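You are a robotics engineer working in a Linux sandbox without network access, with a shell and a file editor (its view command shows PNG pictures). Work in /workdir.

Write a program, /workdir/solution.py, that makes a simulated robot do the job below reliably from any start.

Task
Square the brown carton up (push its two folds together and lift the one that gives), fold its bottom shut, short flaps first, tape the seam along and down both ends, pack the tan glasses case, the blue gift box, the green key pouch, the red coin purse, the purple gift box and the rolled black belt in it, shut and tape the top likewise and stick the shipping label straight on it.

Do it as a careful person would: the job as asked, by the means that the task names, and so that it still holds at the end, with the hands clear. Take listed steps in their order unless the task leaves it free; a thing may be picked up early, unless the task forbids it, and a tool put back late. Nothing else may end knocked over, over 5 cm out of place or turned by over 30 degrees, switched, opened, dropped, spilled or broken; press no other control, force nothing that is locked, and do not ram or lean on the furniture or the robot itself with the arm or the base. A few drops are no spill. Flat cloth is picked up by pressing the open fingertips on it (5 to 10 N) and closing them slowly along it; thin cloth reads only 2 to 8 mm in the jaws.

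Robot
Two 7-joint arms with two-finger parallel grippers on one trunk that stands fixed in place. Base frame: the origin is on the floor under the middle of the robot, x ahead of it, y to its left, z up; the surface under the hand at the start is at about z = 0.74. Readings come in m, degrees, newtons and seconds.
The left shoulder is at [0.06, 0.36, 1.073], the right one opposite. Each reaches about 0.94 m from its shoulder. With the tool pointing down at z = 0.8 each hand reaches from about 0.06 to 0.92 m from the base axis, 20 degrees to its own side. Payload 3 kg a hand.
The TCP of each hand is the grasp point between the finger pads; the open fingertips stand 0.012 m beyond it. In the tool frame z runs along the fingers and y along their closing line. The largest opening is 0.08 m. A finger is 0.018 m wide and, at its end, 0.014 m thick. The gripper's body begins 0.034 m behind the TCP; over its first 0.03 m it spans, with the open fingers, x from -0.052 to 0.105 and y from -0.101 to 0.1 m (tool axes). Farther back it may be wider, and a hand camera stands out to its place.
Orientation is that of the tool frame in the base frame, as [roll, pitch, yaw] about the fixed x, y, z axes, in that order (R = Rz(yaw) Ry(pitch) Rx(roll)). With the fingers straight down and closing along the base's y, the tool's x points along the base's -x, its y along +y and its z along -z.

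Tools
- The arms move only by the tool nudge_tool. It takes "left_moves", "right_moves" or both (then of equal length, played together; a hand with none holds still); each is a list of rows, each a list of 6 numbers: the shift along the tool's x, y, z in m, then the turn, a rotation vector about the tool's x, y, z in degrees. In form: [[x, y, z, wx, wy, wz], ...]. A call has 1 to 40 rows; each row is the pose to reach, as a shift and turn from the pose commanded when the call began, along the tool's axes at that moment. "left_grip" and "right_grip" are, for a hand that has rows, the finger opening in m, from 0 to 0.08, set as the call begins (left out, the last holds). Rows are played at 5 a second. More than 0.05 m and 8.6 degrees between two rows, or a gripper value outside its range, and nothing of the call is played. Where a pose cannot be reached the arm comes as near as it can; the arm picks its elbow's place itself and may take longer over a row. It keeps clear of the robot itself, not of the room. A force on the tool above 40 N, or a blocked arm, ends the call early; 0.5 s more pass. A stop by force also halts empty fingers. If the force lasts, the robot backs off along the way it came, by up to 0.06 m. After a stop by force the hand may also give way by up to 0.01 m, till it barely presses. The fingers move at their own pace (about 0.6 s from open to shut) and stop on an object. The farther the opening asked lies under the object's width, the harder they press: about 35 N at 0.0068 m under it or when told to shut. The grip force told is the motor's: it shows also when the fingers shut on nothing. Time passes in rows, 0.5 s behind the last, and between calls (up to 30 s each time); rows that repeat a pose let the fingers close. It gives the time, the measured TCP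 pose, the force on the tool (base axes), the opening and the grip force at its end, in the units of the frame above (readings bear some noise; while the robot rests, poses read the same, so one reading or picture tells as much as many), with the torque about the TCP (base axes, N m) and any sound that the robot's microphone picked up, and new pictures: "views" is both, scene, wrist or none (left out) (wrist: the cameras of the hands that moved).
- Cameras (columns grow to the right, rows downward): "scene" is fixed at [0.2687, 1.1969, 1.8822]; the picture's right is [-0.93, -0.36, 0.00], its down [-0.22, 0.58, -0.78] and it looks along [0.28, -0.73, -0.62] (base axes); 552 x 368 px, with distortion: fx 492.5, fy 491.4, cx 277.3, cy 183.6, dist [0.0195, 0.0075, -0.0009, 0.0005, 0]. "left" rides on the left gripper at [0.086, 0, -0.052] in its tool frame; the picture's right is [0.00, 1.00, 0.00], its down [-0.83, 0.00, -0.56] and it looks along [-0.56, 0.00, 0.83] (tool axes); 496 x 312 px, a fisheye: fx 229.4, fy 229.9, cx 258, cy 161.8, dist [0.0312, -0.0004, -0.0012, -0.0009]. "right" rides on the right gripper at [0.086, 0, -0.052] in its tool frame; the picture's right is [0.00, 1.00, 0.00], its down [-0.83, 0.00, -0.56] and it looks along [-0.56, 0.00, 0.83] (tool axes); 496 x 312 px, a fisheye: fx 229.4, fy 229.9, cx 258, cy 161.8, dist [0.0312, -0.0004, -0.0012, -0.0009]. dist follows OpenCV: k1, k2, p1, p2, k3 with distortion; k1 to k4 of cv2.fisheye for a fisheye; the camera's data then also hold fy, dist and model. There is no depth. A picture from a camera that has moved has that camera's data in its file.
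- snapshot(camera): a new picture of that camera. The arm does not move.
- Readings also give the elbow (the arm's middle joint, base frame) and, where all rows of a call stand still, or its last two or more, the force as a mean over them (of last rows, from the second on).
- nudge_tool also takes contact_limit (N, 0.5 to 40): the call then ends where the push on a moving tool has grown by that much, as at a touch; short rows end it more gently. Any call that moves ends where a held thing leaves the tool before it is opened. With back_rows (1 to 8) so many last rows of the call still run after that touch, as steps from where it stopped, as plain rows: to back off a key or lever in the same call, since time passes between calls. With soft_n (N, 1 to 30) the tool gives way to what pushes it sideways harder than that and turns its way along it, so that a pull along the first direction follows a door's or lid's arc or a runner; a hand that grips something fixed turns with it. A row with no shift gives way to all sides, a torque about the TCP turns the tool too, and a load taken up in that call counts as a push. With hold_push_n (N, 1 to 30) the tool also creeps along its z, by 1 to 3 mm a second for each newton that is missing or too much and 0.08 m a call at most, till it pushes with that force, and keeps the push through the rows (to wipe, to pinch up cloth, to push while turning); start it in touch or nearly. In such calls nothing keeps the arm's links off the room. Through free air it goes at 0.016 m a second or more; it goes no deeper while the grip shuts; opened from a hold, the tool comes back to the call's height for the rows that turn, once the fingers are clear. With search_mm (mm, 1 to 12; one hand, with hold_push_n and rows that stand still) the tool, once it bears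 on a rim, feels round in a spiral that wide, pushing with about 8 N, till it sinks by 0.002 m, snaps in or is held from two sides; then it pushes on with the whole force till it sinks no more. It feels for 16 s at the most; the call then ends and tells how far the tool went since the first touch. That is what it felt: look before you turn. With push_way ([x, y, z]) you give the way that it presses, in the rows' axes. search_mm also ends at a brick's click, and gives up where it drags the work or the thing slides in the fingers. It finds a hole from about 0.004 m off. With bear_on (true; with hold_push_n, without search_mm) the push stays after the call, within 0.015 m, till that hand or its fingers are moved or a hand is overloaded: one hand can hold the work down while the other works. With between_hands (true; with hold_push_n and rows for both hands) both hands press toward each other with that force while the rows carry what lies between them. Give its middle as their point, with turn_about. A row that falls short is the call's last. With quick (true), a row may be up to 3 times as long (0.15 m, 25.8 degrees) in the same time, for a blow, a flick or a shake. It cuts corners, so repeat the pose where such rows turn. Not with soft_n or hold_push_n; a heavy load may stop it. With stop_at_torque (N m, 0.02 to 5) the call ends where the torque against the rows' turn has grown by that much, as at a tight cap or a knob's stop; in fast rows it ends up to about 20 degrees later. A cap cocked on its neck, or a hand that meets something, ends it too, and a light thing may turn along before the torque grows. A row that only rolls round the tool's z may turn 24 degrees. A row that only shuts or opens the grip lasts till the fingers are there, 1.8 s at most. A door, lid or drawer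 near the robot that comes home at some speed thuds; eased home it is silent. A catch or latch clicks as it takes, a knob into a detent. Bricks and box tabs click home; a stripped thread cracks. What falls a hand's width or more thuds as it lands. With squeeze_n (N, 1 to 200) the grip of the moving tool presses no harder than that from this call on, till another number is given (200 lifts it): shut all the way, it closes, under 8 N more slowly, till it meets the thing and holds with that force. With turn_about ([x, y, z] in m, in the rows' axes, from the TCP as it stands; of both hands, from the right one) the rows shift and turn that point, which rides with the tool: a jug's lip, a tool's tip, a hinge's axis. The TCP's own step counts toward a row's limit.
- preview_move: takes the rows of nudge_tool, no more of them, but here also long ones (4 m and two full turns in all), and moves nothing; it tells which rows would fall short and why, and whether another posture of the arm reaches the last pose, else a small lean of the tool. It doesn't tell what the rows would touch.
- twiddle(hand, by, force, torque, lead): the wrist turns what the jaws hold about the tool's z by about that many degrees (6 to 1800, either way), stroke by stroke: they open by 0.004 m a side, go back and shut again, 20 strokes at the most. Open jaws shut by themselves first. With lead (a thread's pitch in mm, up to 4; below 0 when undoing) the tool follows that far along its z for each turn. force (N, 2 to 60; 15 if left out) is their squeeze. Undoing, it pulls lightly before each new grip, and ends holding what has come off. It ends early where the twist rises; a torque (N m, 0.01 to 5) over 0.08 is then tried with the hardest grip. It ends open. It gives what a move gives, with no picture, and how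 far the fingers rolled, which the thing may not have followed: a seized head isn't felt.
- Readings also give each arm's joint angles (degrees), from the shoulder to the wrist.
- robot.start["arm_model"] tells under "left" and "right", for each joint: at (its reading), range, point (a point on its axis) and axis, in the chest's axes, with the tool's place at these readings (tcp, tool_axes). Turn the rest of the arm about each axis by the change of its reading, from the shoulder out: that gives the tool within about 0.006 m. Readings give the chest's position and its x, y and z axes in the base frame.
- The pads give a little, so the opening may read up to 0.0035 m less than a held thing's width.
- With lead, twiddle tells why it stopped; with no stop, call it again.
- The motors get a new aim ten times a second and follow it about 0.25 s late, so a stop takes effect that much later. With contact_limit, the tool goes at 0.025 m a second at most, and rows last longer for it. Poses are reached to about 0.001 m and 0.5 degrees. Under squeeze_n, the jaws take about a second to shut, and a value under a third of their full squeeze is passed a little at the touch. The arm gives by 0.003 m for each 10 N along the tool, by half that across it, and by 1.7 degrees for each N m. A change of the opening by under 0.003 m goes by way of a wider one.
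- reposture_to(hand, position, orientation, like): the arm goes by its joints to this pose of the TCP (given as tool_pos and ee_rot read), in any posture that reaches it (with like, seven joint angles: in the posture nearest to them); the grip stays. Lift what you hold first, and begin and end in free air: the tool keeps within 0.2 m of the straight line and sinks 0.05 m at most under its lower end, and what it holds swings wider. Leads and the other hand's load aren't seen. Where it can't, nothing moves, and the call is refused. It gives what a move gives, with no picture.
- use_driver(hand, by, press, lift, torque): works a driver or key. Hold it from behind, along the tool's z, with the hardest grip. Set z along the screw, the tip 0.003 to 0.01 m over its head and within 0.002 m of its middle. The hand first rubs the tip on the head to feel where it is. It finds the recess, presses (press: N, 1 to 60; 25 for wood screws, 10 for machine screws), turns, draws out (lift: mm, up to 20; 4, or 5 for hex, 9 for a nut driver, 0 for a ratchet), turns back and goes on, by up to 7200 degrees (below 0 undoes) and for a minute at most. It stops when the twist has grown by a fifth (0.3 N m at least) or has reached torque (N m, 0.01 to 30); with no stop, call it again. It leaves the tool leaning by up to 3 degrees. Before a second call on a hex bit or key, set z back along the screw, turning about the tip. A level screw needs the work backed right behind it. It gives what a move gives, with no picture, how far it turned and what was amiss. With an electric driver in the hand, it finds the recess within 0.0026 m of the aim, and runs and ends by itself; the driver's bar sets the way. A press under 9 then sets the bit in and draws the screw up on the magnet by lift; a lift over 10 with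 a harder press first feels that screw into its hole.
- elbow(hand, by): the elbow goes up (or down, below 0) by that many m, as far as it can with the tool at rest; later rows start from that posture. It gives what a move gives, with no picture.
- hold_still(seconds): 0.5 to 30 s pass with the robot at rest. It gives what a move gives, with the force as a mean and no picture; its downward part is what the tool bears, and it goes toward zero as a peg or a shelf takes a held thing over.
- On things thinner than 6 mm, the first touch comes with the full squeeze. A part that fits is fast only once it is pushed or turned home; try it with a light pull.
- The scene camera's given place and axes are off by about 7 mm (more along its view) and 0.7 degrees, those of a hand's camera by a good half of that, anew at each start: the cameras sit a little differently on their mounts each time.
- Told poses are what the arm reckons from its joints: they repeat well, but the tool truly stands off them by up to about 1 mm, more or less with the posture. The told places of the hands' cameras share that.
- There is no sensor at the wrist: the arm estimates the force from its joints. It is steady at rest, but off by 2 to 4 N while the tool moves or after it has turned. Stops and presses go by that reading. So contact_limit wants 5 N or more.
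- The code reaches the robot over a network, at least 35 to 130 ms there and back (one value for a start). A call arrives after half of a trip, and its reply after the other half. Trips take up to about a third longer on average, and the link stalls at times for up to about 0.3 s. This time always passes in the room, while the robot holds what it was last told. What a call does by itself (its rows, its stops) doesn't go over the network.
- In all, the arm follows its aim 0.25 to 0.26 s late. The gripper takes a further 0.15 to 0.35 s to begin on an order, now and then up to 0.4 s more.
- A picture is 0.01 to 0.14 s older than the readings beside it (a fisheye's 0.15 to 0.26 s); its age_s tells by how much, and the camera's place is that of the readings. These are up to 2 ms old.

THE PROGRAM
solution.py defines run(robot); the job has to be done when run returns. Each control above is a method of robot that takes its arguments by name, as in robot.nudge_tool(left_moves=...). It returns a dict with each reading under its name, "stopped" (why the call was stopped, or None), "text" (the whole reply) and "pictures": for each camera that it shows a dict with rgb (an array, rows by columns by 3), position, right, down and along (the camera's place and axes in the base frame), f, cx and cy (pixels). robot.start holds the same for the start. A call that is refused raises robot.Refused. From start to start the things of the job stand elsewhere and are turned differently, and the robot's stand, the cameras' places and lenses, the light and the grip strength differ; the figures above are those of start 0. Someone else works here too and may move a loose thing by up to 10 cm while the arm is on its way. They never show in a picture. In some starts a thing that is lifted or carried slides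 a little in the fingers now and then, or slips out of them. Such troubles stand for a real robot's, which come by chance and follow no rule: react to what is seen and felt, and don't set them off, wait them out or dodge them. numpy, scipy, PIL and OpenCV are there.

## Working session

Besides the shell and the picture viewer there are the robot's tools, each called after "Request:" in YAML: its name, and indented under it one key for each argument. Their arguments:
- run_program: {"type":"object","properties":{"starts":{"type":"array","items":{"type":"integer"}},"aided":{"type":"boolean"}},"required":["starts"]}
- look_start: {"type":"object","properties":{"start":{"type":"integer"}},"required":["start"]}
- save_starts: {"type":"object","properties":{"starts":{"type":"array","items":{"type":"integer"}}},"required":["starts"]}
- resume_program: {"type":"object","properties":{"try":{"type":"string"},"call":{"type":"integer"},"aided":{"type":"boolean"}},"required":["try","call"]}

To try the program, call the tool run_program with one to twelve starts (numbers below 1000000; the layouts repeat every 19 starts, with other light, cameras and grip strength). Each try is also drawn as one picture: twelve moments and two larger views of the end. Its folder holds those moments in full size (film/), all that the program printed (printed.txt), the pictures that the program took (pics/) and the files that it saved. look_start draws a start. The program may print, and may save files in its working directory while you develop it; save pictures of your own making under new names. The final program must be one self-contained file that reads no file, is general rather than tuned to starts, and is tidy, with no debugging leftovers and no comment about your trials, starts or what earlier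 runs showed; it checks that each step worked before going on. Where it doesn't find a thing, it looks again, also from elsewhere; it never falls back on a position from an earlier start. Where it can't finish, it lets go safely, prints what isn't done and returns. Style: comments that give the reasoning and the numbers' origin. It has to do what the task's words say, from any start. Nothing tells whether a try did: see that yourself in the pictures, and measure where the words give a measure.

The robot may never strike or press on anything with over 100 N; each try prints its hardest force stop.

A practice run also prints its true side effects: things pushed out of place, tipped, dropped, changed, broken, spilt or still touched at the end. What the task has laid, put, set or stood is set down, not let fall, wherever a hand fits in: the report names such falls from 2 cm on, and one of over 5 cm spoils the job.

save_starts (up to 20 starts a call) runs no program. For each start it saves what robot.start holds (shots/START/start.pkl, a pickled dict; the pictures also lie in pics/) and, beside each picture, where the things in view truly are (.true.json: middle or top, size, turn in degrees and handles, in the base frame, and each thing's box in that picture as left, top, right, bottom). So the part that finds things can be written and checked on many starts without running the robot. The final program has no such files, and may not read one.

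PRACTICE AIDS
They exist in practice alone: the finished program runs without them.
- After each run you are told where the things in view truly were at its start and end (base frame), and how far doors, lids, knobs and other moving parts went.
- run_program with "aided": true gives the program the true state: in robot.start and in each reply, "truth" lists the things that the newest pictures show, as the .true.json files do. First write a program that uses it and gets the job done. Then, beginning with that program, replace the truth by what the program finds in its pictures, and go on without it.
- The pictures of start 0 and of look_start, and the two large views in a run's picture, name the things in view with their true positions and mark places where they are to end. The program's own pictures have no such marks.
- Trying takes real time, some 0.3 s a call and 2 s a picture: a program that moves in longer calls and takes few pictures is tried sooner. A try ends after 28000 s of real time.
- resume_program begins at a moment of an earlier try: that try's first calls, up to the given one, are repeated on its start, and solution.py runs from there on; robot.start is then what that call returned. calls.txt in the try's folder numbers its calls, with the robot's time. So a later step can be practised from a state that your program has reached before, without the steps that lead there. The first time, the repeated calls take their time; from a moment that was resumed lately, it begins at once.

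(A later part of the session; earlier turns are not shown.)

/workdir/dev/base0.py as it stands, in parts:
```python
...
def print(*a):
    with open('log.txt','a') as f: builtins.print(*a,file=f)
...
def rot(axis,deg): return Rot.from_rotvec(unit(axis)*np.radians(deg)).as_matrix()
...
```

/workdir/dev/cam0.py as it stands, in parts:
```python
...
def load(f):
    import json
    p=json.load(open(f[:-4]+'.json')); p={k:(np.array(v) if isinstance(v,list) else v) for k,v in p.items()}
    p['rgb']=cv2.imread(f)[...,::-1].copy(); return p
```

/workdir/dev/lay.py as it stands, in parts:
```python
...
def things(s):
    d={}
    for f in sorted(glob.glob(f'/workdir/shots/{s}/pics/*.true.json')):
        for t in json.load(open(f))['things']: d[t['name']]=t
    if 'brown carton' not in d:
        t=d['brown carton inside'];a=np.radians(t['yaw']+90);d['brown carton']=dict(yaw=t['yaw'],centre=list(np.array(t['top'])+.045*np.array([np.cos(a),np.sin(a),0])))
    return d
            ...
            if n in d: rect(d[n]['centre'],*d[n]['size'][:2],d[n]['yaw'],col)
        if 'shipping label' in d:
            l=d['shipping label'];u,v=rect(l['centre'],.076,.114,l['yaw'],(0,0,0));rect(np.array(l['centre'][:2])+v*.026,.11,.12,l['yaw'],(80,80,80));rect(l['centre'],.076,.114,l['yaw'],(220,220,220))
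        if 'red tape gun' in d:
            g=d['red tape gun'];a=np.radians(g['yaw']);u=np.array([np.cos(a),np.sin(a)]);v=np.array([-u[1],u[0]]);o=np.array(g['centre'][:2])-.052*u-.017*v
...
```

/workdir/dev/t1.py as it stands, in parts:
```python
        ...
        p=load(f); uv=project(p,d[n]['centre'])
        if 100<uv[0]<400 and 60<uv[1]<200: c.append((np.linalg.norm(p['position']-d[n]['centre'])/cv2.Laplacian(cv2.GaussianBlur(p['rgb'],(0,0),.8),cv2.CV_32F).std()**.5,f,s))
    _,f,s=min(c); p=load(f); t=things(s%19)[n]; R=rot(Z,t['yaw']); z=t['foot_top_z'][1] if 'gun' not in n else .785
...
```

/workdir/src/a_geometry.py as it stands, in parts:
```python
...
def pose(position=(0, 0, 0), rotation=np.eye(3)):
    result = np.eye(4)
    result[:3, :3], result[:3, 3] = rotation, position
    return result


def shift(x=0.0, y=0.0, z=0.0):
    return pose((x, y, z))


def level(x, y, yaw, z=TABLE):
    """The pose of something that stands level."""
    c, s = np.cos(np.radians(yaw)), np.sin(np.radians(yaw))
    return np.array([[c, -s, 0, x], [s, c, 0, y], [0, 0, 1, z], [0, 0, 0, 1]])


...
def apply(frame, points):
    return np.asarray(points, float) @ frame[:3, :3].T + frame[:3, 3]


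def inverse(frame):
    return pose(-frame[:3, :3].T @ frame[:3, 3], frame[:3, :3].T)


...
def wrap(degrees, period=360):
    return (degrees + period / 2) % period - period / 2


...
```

View /workdir/v/a.png

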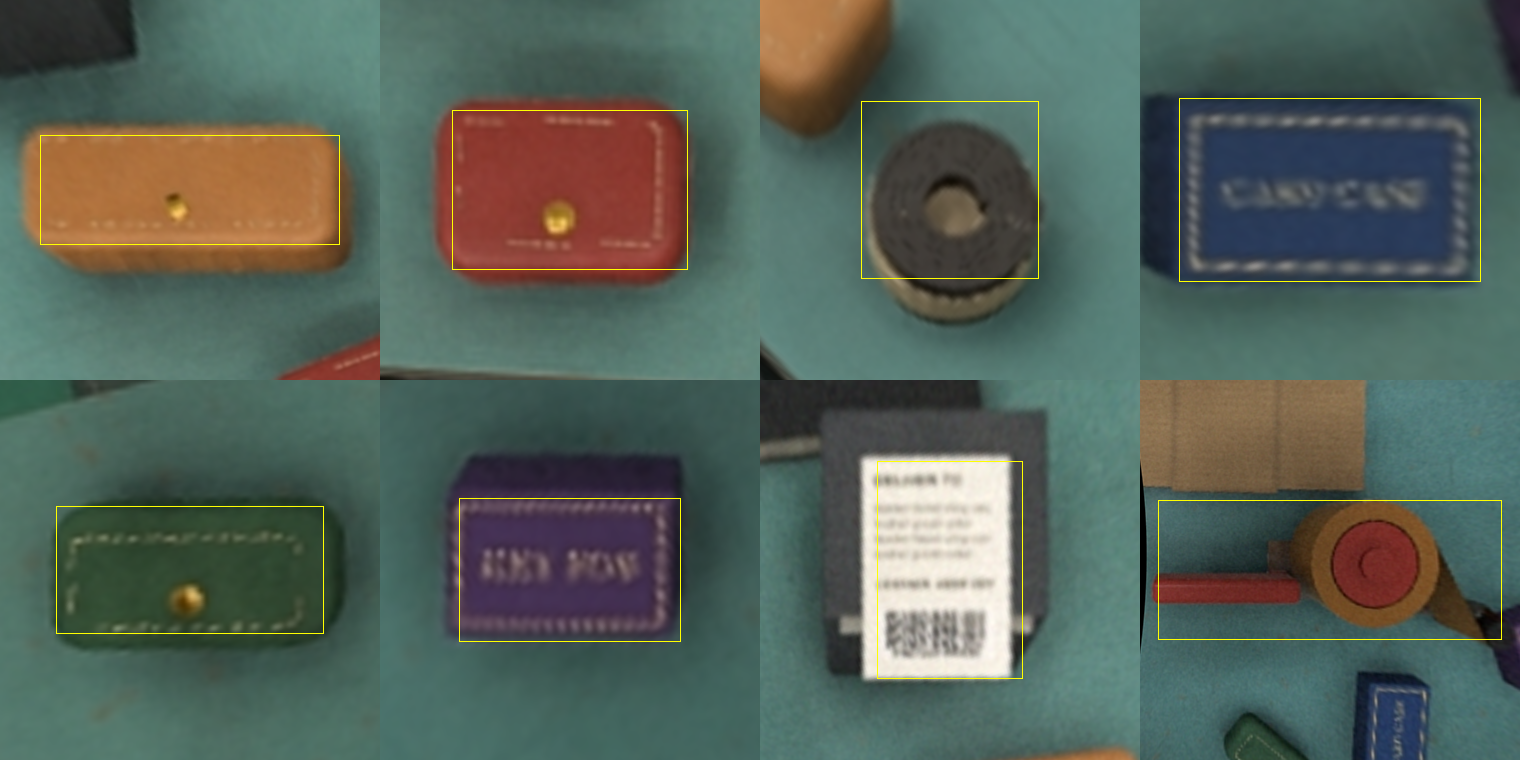

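```bash
cd /workdir/src && cat > b_things.py <<'EOF'
# ---------------------------------------------------------------------------- the things
# All sizes in this section are measured on the things themselves.

def rectangle(x0, x1, y0, y1):
    return np.array([[x0, y0], [x1, y0], [x1, y1], [x0, y1]], float)


def rounded(length, width, radius, x=0.0, y=0.0):
    """A rectangle with round corners; a disc if both sides are twice the radius."""
    angles = np.arange(9, 360, 18)
    ring = np.column_stack([cos(angles), sin(angles)])
    return radius * ring + np.sign(ring) * [length / 2 - radius, width / 2 - radius] + [x, y]


def disc(x, y, radius):
    return rounded(2 * radius, 2 * radius, radius, x, y)


def prism(outline, z0, z1):
    """A convex part, as its lower and upper ring of corners."""
    return np.array([np.column_stack([outline, np.full(len(outline), z)]) for z in (z0, z1)])


class Shape:
    """Convex parts that share their colours, with sample points along their edges."""

    def __init__(self, colours, parts, spacing=0.005):
        self.colours, self.parts = colours, parts
        points, tangents = [], []
        for low, high in parts:
            for starts, ends in ((low, np.roll(low, 1, 0)), (high, np.roll(high, 1, 0)), (low, high)):
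                for start, end in zip(starts, ends):
                    length = np.linalg.norm(end - start)
                    count = int(length / spacing + 0.7)
                    points += [start + (end - start) * (i + 0.5) / count for i in range(count)]
                    tangents += [(end - start) / length] * count
        self.points, self.tangents = np.array(points), np.array(tangents)


class Item:
    """A thing to pack. Its frame lies on the table under its middle, x along its length."""

    def __init__(self, colours, length, width, height, radius=0.0, bevel=0.0):
        self.length, self.width, self.height = length, width, height
        self.round = length == width
        outline = (rounded(length, width, radius) if radius
                   else rectangle(-length / 2, length / 2, -width / 2, width / 2))
        self.shape = Shape(colours, [prism(outline, bevel, height - bevel)], 0.004)


CASE, PURSE, BELT = "tan glasses case", "red coin purse", "rolled black belt"
BLUE, GREEN, PURPLE = "blue gift box", "green key pouch", "purple gift box"
CARTON, GUN, LABEL = "carton", "tape gun", "shipping label"
ITEMS = {
    GREEN: Item(["green"], 0.084, 0.040, 0.022, radius=0.012, bevel=0.002),
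    PURSE: Item(["red"], 0.074, 0.050, 0.024, radius=0.013, bevel=0.002),
    CASE: Item(["tan", "tape"], 0.134, 0.049, 0.032, radius=0.012, bevel=0.002),
    PURPLE: Item(["purple"], 0.070, 0.045, 0.028),
    BLUE: Item(["blue"], 0.095, 0.058, 0.022),
    BELT: Item(["dark", "beige"], 0.054, 0.054, 0.030, radius=0.027),
}

# The gun lies on its side. Its frame is on the table under the place where the handle is
# gripped, x toward the roller. It is known by its red handle and the red hub of its roll.
GUN_GRIP_HEIGHT = 0.029
GUN_HANDLE_WIDTH = 0.022
GUN_SHAPE = Shape(["red"], [prism(rectangle(-0.100, 0.022, -0.011, 0.011), 0.014, 0.044),
                            prism(disc(0.089, 0.026, 0.038), 0.053, 0.055)])

# The label's frame is on the table under its middle, x from its free end into the feeder.
LABEL_LENGTH, LABEL_WIDTH, FEEDER_HEIGHT = 0.114, 0.076, 0.075
LABEL_OUTLINE = rectangle(-LABEL_LENGTH / 2, LABEL_LENGTH / 2, -LABEL_WIDTH / 2, LABEL_WIDTH / 2)
LABEL_SHAPE = Shape(["white"], [prism(LABEL_OUTLINE, FEEDER_HEIGHT - 0.0002, FEEDER_HEIGHT)])

# The carton: inner length and width, board, flaps, and the flaps' creases from the walls' middle.
LENGTH, WIDTH, BOARD, FLAP = 0.240, 0.170, 0.004, 0.085
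SHORT_CREASE, LONG_CREASE = 0.047, 0.051
END, FLANK = LENGTH / 2 + BOARD, WIDTH / 2 + BOARD      # outer faces of the short and long walls
FLAP_END = LONG_CREASE + FLAP
FOLD = (LENGTH + WIDTH) / 2                             # the flat carton's folds from its middle
CARD = ["card", "tan", "tape"]                          # in shadow card looks more saturated

# The flat carton's frame: x along its folds, away from the robot. The right fold is the higher.
FLAT_SHAPE = Shape(["card"], [prism(rectangle(-FLAP_END, FLAP_END, -FOLD, 0.032), 0.010, 0.014),
                              prism(rectangle(-0.132, 0.132, -FOLD, FOLD), 0.005, 0.008),
                              prism(rectangle(-FLAP_END, FLAP_END, -0.032, FOLD), 0.0, 0.004)], 0.008)


def tube_shape(angle):
    """The opened carton lying on a long wall, its short walls at this angle to the table."""
    rise = WIDTH * np.array([-cos(angle), sin(angle)]) + [0, BOARD]
    left, right = np.array([END, BOARD / 2]), np.array([-END, BOARD / 2])
    section = np.array([right, left, left + rise, right + rise])
    return Shape(CARD, [np.roll(prism(section, -0.134, 0.134), 1, axis=2)], 0.008)


def box_shape(middle, short=None, long=None):
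    """The standing carton, x along its seam, with the middle of its walls at this height.

    short and long are the angles of the upper flaps (0 upright, 90 shut); None leaves them out.
    """
    parts = [prism(rectangle(-END, END, -FLANK, FLANK), 0.002, middle + LONG_CREASE)]
    for yaw, reach, half, crease, angle in ((0, END, WIDTH / 2, SHORT_CREASE, short),
                                            (90, FLANK, LENGTH / 2, LONG_CREASE, long)):
        if angle is not None:
            flap = prism(rectangle(-BOARD / 2, BOARD / 2, 0.002 - half, half - 0.002), 0, FLAP)
            hinge = pose((reach - BOARD / 2, 0, middle + crease), rot(Y, -angle))
            parts += [apply(level(0, 0, yaw + turn, 0) @ hinge, flap) for turn in (0, 180)]
    return Shape(CARD, parts, 0.008)


EOF
cat > c_vision.py <<'EOF'
# ---------------------------------------------------------------------------- vision

# Colours as (log red/green, log blue/green, log brightness), each less the table's own value,
# which takes out a camera's cast and exposure. They are medians over pictures of the things.
PALETTE = [
    ("table", 0.00, 0.00, 0.0), ("table", 0.03, 0.00, -0.6), ("wall", -0.35, -0.17, -0.1),
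    ("card", 0.54, -0.31, 0.1), ("card", 0.57, -0.33, -0.7), ("beige", 0.44, -0.17, -0.3),
    ("tan", 0.70, -0.48, 0.0), ("tape", 0.71, -0.65, -0.2),
    ("red", 1.15, -0.09, -0.3), ("red", 0.90, -0.07, -0.5),
    ("blue", 0.03, 0.42, -0.5), ("blue", 0.15, 0.27, -0.2),
    ("green", -0.02, -0.24, -0.4), ("green", 0.00, -0.18, -0.9),
    ("purple", 0.60, 0.45, -0.4), ("purple", 0.55, 0.25, 0.0),
    ("dark", 0.38, -0.03, -0.6), ("dark", 0.30, 0.06, -1.1),
    ("grey", 0.33, 0.01, 0.1), ("white", 0.33, 0.02, 0.6),
]
COLOUR_NAMES = np.array([entry[0] for entry in PALETTE])
COLOUR_VALUES = np.array([entry[1:] for entry in PALETTE], np.float32)
COLOUR_WEIGHTS = np.float32([1, 1, 0.25])   # shadows change brightness four times as much as hue
MAP_STEP = 0.004
MAP_X = np.arange(0.36, 1.10, MAP_STEP)     # the part of the room that the arms can reach
MAP_Y = np.arange(-0.90, 0.90, MAP_STEP)
MOUNT_SPREAD = np.array([0.004] * 3 + [np.radians(0.4)] * 3)    # as stated for a hand camera


def sample(image, pixels):
    pixels = pixels.astype(np.float32)
    return cv2.remap(image, pixels[..., 0], pixels[..., 1], cv2.INTER_LINEAR)


def cast(points, eye, z):
    """Where the rays from the eye through these points meet the level z."""
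    return eye[:2] + (points[:, :2] - eye[:2]) * ((eye[2] - z) / (eye[2] - points[:, 2:]))


class View:
    """A picture of a hand camera, its pixels sorted by colour."""

    def __init__(self, picture, hand, tool, opening, mounts):
        self.picture, self.hand, self.mounts = picture, hand, mounts
        self.told = pose(picture["position"],
                         np.column_stack([picture[axis] for axis in ("right", "down", "along")]))
        self.rgb = cv2.GaussianBlur(np.float32(picture["rgb"]), (0, 0), 0.8)
        self.open = self.beside_fingers(tool, opening)
        log = np.log(self.rgb + 8)
        tones = np.dstack([log[..., 0] - log[..., 1], log[..., 2] - log[..., 1], log.mean(2)])
        tones -= self.table_tone(tones)
        misfit = [(((tones - value) * COLOUR_WEIGHTS) ** 2).sum(2) for value in COLOUR_VALUES]
        self.colour = np.argmin(misfit, 0)

    def beside_fingers(self, tool, opening):
        """1 where the picture shows the room: inside the lens's circle and off the fingers."""
        clear = np.uint8(self.rgb.max(2) > 7)
        for side, (z0, z1, thick) in product((1, -1), ((-0.010, 0.016, 0.020), (-0.045, -0.010, 0.032))):
            finger = prism(rectangle(-0.015, 0.015, side * (opening / 2 - 0.005),
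                                     side * (opening / 2 + thick)), z0, z1)
            corners = self.project(apply(tool, finger.reshape(-1, 3)))
            cv2.fillConvexPoly(clear, cv2.convexHull(np.int32(corners)), 0)
        return np.float32(clear)

    def table_tone(self, tones):
        """The table is the blue-green surface in front of the robot; the walls are a purer green."""
        grid = np.stack(np.meshgrid(np.arange(0.55, 1.0, 0.01), np.arange(-0.7, 0.7, 0.01), [TABLE]), -1)
        pixels = self.project(grid[:, :, 0])
        seen = sample(tones, pixels)[sample(self.open, pixels) > 0.99]
        teal = seen[(seen[:, 0] < -0.17) & (seen[:, 0] > -0.5) & (abs(seen[:, 1] + 0.04) < 0.13)]
        return np.median(teal, 0) if len(teal) > 20 else np.float32([-0.33, -0.05, 4.77])

    def camera(self):
        error = self.mounts[self.hand]
        return self.told @ pose(error[:3], cv2.Rodrigues(error[3:])[0])

    def project(self, points):
        """Pixels of base-frame points, by OpenCV's fisheye model."""
        local = apply(inverse(self.camera()), points)
        radius = np.hypot(local[..., 0], local[..., 1]) + 1e-12
        angle = np.minimum(np.arctan2(radius, local[..., 2]), 1.5)
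        bent = angle * np.polyval(list(self.picture["dist"])[::-1] + [1], angle ** 2) / radius
        p = self.picture
        return local[..., :2] * bent[..., None] * [p["f"], p["fy"]] + [p["cx"], p["cy"]]

    def mask(self, colours):
        return np.float32(np.isin(COLOUR_NAMES, colours)[self.colour])

    def share(self, colours, points):
        """The share of the visible ones among these points that show one of the colours."""
        pixels = self.project(points)[None]
        visible = sample(self.open, pixels)
        return float((sample(self.mask(colours), pixels) * visible).sum() / max(visible.sum(), 1))

    def outline(self, shape, place):
        """The shape's sample points that lie on its outline, their pixels and outward normals."""
        eye = self.camera()[:3, 3]
        world = apply(place, shape.points)
        flat = cast(world, eye, TABLE)
        along = cast(apply(place, shape.points + 0.001 * shape.tangents), eye, TABLE) - flat
        across = along[:, ::-1] * [1, -1] / (np.linalg.norm(along, axis=1, keepdims=True) + 1e-12)
        hulls = [ConvexHull(cast(apply(place, part.reshape(-1, 3)), eye, TABLE), qhull_options="QJ").equations
                 for part in shape.parts]

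        def outside(offset):
            probe = flat + offset * across
            return np.all([(probe @ h[:, :2].T + h[:, 2]).max(1) > 0 for h in hulls], 0)

        way = 1.0 * (outside(0.0004) & outside(0.01)) - (outside(-0.0004) & outside(-0.01))
        keep = way != 0
        pixels, ahead, beyond = (
            self.project(np.column_stack([spot, np.full(len(spot), TABLE)])[keep])
            for spot in (flat, flat + along, flat + 0.001 * way[:, None] * across))
        normals = (ahead - pixels)[:, ::-1] * [1, -1]
        normals *= (np.sign((normals * (beyond - pixels)).sum(1))
                    / (np.linalg.norm(normals, axis=1) + 1e-12))[:, None]
        return shape.points[keep], pixels, normals

    def edges(self, shape, place, reach):
        """Look up to reach pixels across the outline for the step out of the shape's colours.

        Gives the points that found one, its pixels, the normals, and how many points were in view.
        """
        points, pixels, normals = self.outline(shape, place)
        offsets = np.arange(-reach - 3, reach + 3.1, 0.5)
        lines = pixels[:, None] + offsets[:, None] * normals[:, None]
        rgb, own, clear = (sample(image, lines) for image in (self.rgb, self.mask(shape.colours), self.open))

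        def moved(values, by):
            return values[:, 6 + by:len(offsets) - 6 + by]

        # The colours 2 to 3 pixels to either side say which step is meant; its steepest place
        # says where it is, whatever the blur.
        gate = (np.maximum(moved(own, -4), moved(own, -6)) * (1 - np.maximum(moved(own, 4), moved(own, 6)))
                * moved(clear, -6) * moved(clear, 6))
        before, slope, after = (np.linalg.norm(moved(rgb, k + 1) - moved(rgb, k - 1), axis=2) for k in (-1, 0, 1))
        centre = offsets[6:-6]
        score = (gate > 0.5) * (slope >= before) * (slope >= after) * slope / (1 + (centre / reach) ** 2)
        rows, best = np.arange(len(points)), score.argmax(1)
        a, b, c = before[rows, best], slope[rows, best], after[rows, best]
        offset = centre[best] + 0.25 * (a - c) / np.minimum(a - 2 * b + c, -1e-6)
        found = score[rows, best] > 2
        in_view = int((clear[:, len(offsets) // 2] > 0.99).sum())
        return points[found], (pixels + offset[:, None] * normals)[found], normals[found], in_view


def colour_map(views, colours, z):
    """From above, on the level z: the share of each cell in these colours, and whether it is seen."""
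    grid = np.stack(np.meshgrid(MAP_X, MAP_Y, [z], indexing="ij"), -1)[:, :, 0]
    total, weights = 0, 0
    for view in views:
        pixels = view.project(grid)
        ray = grid - view.camera()[:3, 3]
        steepness = abs(ray[..., 2]) / np.linalg.norm(ray, axis=2)
        weight = sample(view.open, pixels) * steepness ** 6      # the steepest view hides least
        total, weights = total + weight * sample(view.mask(colours), pixels), weights + weight
    return np.float32(total / (weights + 1e-9)), np.float32(weights > 1e-4)


def search(views, shape, yaws, near=None, radius=None, ground=None):
    """Slide the shape's outline over the colour map. Gives the best pose and its score, 1 at most.

    The inside should have the shape's colours and a 12 mm band around it should not; if ground
    names colours, the band should have those.
    """
    base = TABLE if near is None else near[2, 3]
    z = base + np.mean([part[..., 2].mean() for part in shape.parts])
    own, seen = colour_map(views, shape.colours, z)
    foreign = own if ground is None else own + 0.5 * (seen - colour_map(views, ground, z)[0])
    allowed = np.ones(own.shape, bool)
    eye = np.array([0, 0, 100.0])
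    if near is not None:
        allowed = np.hypot(MAP_X[:, None] - near[0, 3], MAP_Y - near[1, 3]) <= radius
        eye = views[0].camera()[:3, 3] - near[:3, 3] * [1, 1, 0]
    best = (None, -np.inf)
    for yaw in yaws:
        corners = [cast(apply(level(0, 0, yaw, base), part.reshape(-1, 3)), eye, z) / MAP_STEP
                   for part in shape.parts]
        half = int(max(abs(c).max() for c in corners)) + 6
        inside = np.zeros((2 * half + 1,) * 2, np.float32)
        for c in corners:
            cv2.fillConvexPoly(inside, cv2.convexHull(np.int32(np.round(c[:, ::-1] + half))), 1)
        band = cv2.dilate(inside, np.ones((9, 9))) - cv2.dilate(inside, np.ones((3, 3)))

        def mean(image, kernel):
            total, count = (cv2.filter2D(i, -1, kernel, borderType=cv2.BORDER_CONSTANT) for i in (image, seen))
            return total / np.maximum(count, 0.7 * kernel.sum())

        score = np.where(allowed, mean(own, inside) - mean(foreign, band), -9)
        i, j = np.unravel_index(score.argmax(), score.shape)
        if score[i, j] > best[1]:
            best = (level(MAP_X[i], MAP_Y[j], yaw, base), float(score[i, j]))
    return best


def fit(views, things, reaches=(8, 4, 2), calibrate=False):
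    """Move each (shape, pose) on its level until its outline lies on the edges in the views.

    With calibrate, the errors of the cameras' mounts are fitted too; views with differently turned
    hands tell them apart from the things' places. Gives the poses, and for each the share of its
    visible outline that found an edge.
    """
    shapes, places = zip(*things)
    mounts = views[0].mounts
    for reach in reaches:
        matches = [(view, k, *view.edges(shape, places[k], reach))
                   for view in views for k, shape in enumerate(shapes)]

        def moved(values):
            if calibrate:
                mounts.update(zip(HANDS, values[-12:].reshape(2, 6) * MOUNT_SPREAD))
            return [place @ level(*values[3 * k:3 * k + 3] * [0.001, 0.001, 1], 0)
                    for k, place in enumerate(places)]

        def misses(values):
            now = moved(values)
            pixels = [((view.project(apply(now[k], points)) - found) * normals).sum(1)
                      for view, k, points, found, normals, _ in matches]
            return np.concatenate(pixels + [0.05 * values[:3 * len(places)], 2 * values[3 * len(places):]])

        start = np.zeros(3 * len(places))
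        if calibrate:
            start = np.concatenate([start] + [mounts[hand] / MOUNT_SPREAD for hand in HANDS])
        places = moved(least_squares(misses, start, loss="soft_l1", f_scale=reach / 5, max_nfev=25).x)
    support = [sum(len(m[2]) for m in matches if m[1] == k) / max(10, sum(m[5] for m in matches if m[1] == k))
               for k in range(len(places))]
    return places, support


EOF
cd /workdir && cat > dev/off.py <<'EOF'
# offline helpers: loads src modules
import sys,glob,re,json,time; sys.path.insert(0,'/workdir/dev')
for f in sorted(glob.glob('/workdir/src/[a-y]_*.py')): exec(compile(open(f).read(),f,'exec'))
from lay import things
def loadpic(f):
    p=json.load(open(f[:-4]+'.json')); p={k:(np.array(v) if isinstance(v,list) else v) for k,v in p.items()}
    p['rgb']=cv2.imread(f)[...,::-1].copy(); return p
_C=pose([0.086,0,-0.052],np.array([[0,1,0],[-.8268,0,-.5625],[-.5625,0,.8268]]).T)
def loadview(f,mounts,opening=0.08):
    p=loadpic(f); told=pose(p['position'],np.column_stack([p[a] for a in('right','down','along')]))
    return View(p,'left' if 'left' in f else 'right',told@inverse(_C),opening,mounts)
def truth(s):
    d=things(s%19); o={}
    extra={8:([0.798,-0.173],5),16:([0.777,-0.269],7)}
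    if s%19 in extra: d['red tape gun']=dict(centre=extra[s%19][0],yaw=extra[s%19][1])
    L=lambda n,a=0: level(*d[n]['centre'][:2],d[n]['yaw']+a)
    for n in ITEMS: o[n]=L(n)
    o[GUN]=L('red tape gun')@shift(-.055,-.017); o[LABEL]=L('shipping label',90); o[CARTON]=L('brown carton',90)@shift(0,-.085)
    return o
def yaw_(T): return np.degrees(np.arctan2(T[1,0],T[0,0]))
def draw(view,items,sc=2):
    im=cv2.resize(np.uint8(view.picture['rgb'][...,::-1]*(0.5+0.5*view.open[...,None])),None,fx=sc,fy=sc,interpolation=cv2.INTER_CUBIC)
    for sh,pl in items:
        for q in view.outline(sh,pl)[1]: cv2.circle(im,tuple(np.int32((q+.5)*sc)),1,(0,0,255),-1)
        for q in view.edges(sh,pl,2)[1]: cv2.circle(im,tuple(np.int32((q+.5)*sc)),1,(0,255,255),-1)
    return im[::-1,::-1]
def tile(ims,cols):
    ims=list(ims)
    while len(ims)%cols: ims.append(ims[0]*0)
    return np.vstack([np.hstack(ims[i:i+cols]) for i in range(0,len(ims),cols)])
EOF
cat > dev/t2.py <<'EOF'
exec(open('/workdir/dev/off.py').read())
SH={**{n:i.shape for n,i in ITEMS.items()},GUN:GUN_SHAPE,LABEL:LABEL_SHAPE,CARTON:FLAT_SHAPE}
for R in sorted(glob.glob('runs/037*')):
    s=int(R.split('start')[1]); T=truth(s); t0=time.time()
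    mounts={h:np.zeros(6) for h in HANDS}
    V=[loadview(f,mounts) for f in sorted(glob.glob(R+'/pics/00[146]_[lr]*.png'))]
    F={}
    for n,sh in SH.items():
        yaws=[0] if n==BELT else range(-180,180,8) if n==GUN else range(-90,90,4) if n==CARTON else range(-90,90,10)
        F[n]=search(V,sh,yaws,ground=['table'] if n in ITEMS else None)
    t1=time.time()
    P,sup=fit(V,[(SH[n],F[n][0]) for n in SH],(10,6,3,2),True)
    print(s,'t %.1f %.1f'%(t1-t0,time.time()-t1),*[np.round(mounts[h]*([1000]*3+[57.3]*3),1) for h in HANDS])
    o=''
    for n,p,u in zip(SH,P,sup):
        d=(p-T[n])[:2,3]*1000; o+=' %s %.2f %.2f(%.0f %.0f %.0f)'%(n.split()[0][:4],F[n][1],u,*d,wrap(yaw_(p)-yaw_(T[n]),180) if n!=BELT else 0)
    print('  ',o)
    if s==int(sys.argv[1]): cv2.imwrite('v/a.png',tile([draw(v,zip(SH.values(),P),1.6) for v in V[2:]],2))
EOF
python3 dev/t2.py 114
```

```text
101 t 6.5 5.9 [ 1.   0.9 -8.7  0.6 -0.4 -0.3] [-0.3  1.8 -3.5  1.1 -0.5 -0.4]
    gree 0.75 0.92(-1 -16 4) red 0.82 0.97(-0 -7 3) tan 0.75 0.65(-2 -8 -0) purp 0.90 0.93(-2 -17 0) blue 0.93 0.90(0 -17 -1) roll 0.91 1.00(-0 -6 0) tape 0.75 0.91(3 -12 0) ship 0.83 0.86(-2 -8 -0) cart 0.94 0.95(-1 -8 -1)
102 t 6.3 4.3 [ 8.3  5.3 -0.4 -0.   0.1  0. ] [-2.7  0.1 -2.1  0.3  0.3 -0.3]
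    gree 0.89 0.86(-3 3 5) red 0.89 0.93(-2 5 -0) tan 0.55 0.61(-0 13 -0) purp 0.52 0.77(-1 3 2) blue 0.87 0.99(-1 2 0) roll 0.92 0.95(-1 6 0) tape 0.70 0.93(2 3 -0) ship 0.88 0.97(0 8 0) cart 0.92 0.93(-1 5 -1)
103 t 5.3 6.5 [  0.6   6.1 -10.    0.9   0.4  -0.5] [-4.6  2.  -6.2  0.6  0.4  0.2]
    gree 0.93 0.92(1 -6 3) red 0.75 0.95(2 -3 -0) tan 0.63 0.48(4 6 -1) purp 0.84 0.90(1 -6 -1) blue 0.89 0.95(2 -6 1) roll 0.88 0.99(4 1 0) tape 0.73 0.96(5 -5 0) ship 0.83 0.98(4 1 -0) cart 0.94 0.93(2 -3 -1)
111 t 6.4 6.6 [ 1.6  0.9 -7.5  0.4  0.4  0.5] [-10.9   3.   -4.7   0.8   0.7   0.3]
    gree 0.93 0.89(-9 -7 1) red 0.86 0.88(-8 -5 2) tan 0.83 0.89(-7 -5 1) purp 0.72 0.90(-9 -9 -2) blue 0.89 0.97(-7 -9 0) roll 0.91 0.97(-7 -3 0) tape 0.69 0.92(-5 -9 1) ship 0.82 0.99(-6 -3 -0) cart 0.93 0.92(-8 -8 0)
114 t 6.4 7.4 [ 1.4  1.9  9.4 -0.1 -0.4  0.5] [ 0.2 -0.2 12.6  0.3 -0.3 -0. ]
    gree 0.81 0.81(-3 0 -5) red 0.80 0.97(-3 -1 2) tan 0.69 0.73(0 0 0) purp 0.91 0.93(-2 -0 -0) blue 0.75 0.96(-2 -1 -1) roll 0.86 0.91(-0 -1 0) tape 0.68 0.91(1 -1 1) ship 0.88 0.93(-0 -1 -0) cart 0.95 0.93(-1 -1 -0)
118 t 6.2 10.3 [ 4.4 -5.6  7.1 -0.4 -0.1 -0.1] [ 4.5  2.5 -1.3 -0.3  0.1 -0.3]
    gree 0.87 0.87(0 3 -5) red 0.88 0.97(-1 1 -3) tan 0.76 0.57(-1 1 0) purp 0.84 0.84(0 1 0) blue 0.82 0.93(1 1 1) roll 0.48 0.17(-266 -1117 0) tape 0.73 0.93(4 -0 1) ship 0.84 0.98(-0 1 -0) cart 0.95 0.91(1 1 0)
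```

View /workdir/v/a.png

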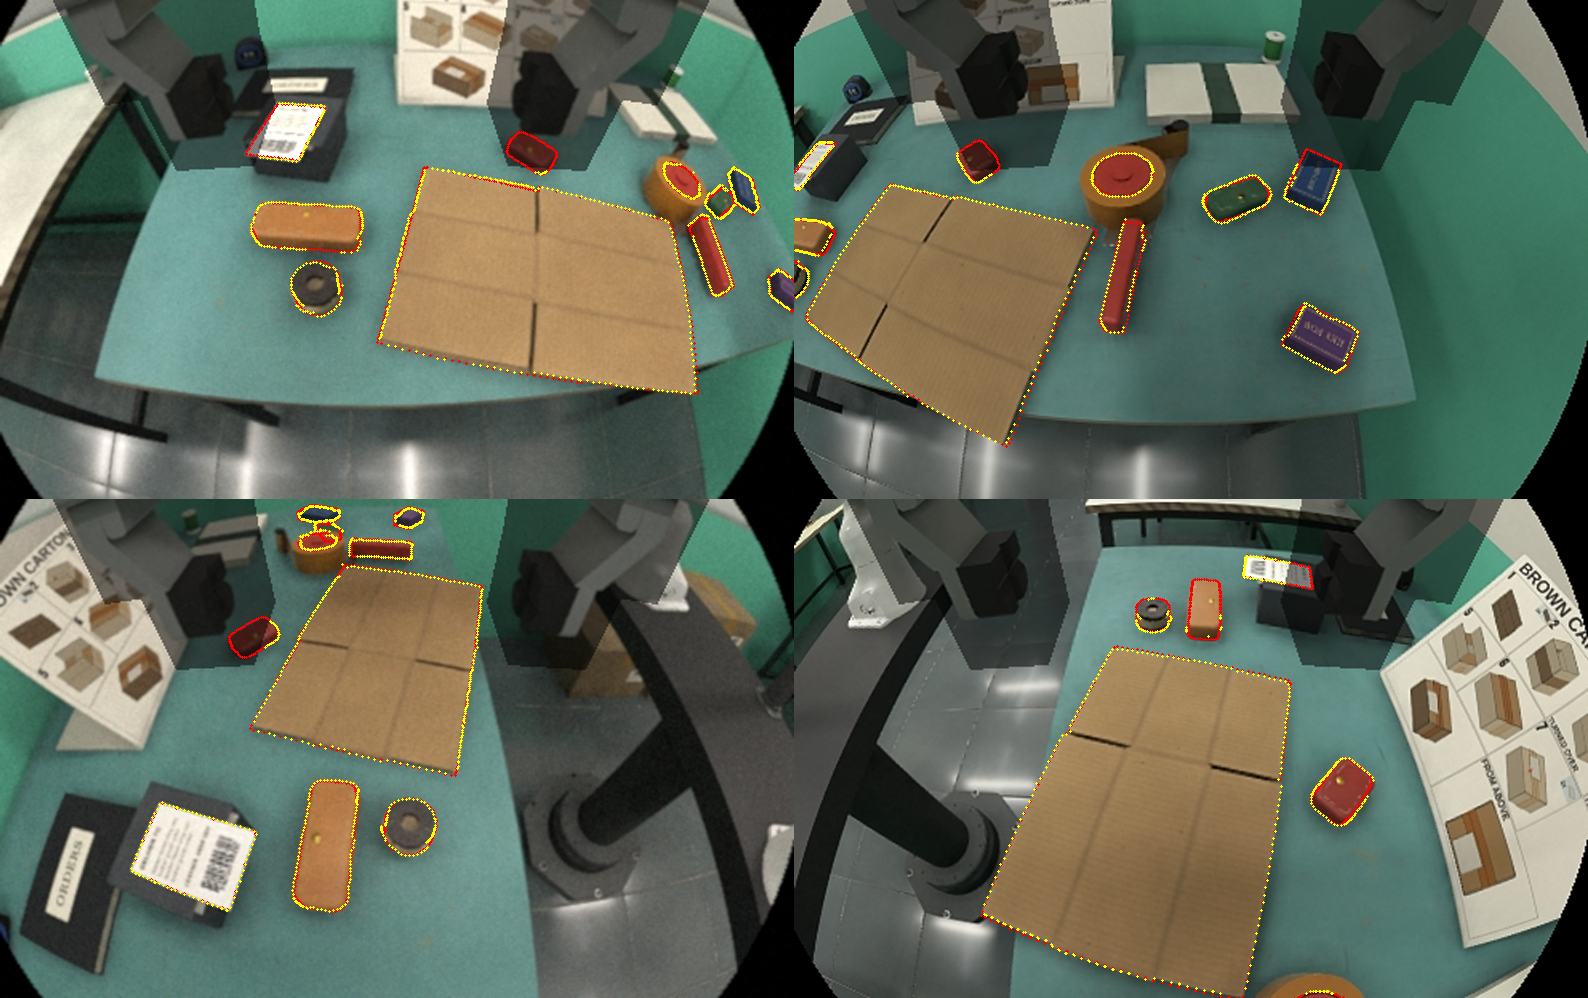

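```bash
cd /workdir && cat > dev/t3.py <<'EOF'
exec(open('/workdir/dev/off.py').read())
for R in sorted(glob.glob('runs/037*')):
    o=R[-3:]
    for a,b in(('001_left','002_left'),('001_right','003_right')):
        A,B=[loadpic(R+'/pics/'+x+'.png') for x in(a,b)]
        g=lambda p:np.float32(p['rgb'][40:200,130:380].mean(2))
        o+='  %s %s age %.2f %.2f'%(np.round(cv2.phaseCorrelate(g(A),g(B),cv2.createHanningWindow((250,160),cv2.CV_32F))[0],2),np.round((B['position']-A['position'])*1000,1),A['age_s'],B['age_s'])
    print(o)
EOF
python3 dev/t3.py
```

```text
101  [-0.35  0.26] [ 0.   0.5 -0.4] age 0.19 0.18  [-1.39 -0.76] [-0.1  0.5 -0.2] age 0.24 0.24
102  [-0.76 -0.55] [ 0.2 -0.2 -0.5] age 0.22 0.20  [0.36 0.32] [ 0.5  0.1 -0.5] age 0.18 0.20
103  [-2.05 -1.35] [-0.1  0.3 -0.3] age 0.24 0.25  [0.06 0.06] [-0.5  0.4  0.3] age 0.17 0.18
111  [-1.21  0.13] [-0.2  0.8 -0.6] age 0.25 0.25  [-0.48 -0.03] [0.2 0.3 0. ] age 0.21 0.20
114  [0.15 0.09] [0. 0. 0.] age 0.18 0.16  [0.35 0.05] [-0.1  0.   0. ] age 0.20 0.20
118  [-0.03 -0.1 ] [-0.1  0.1  0. ] age 0.23 0.23  [-0.15 -0.03] [0. 0. 0.] age 0.26 0.23
```

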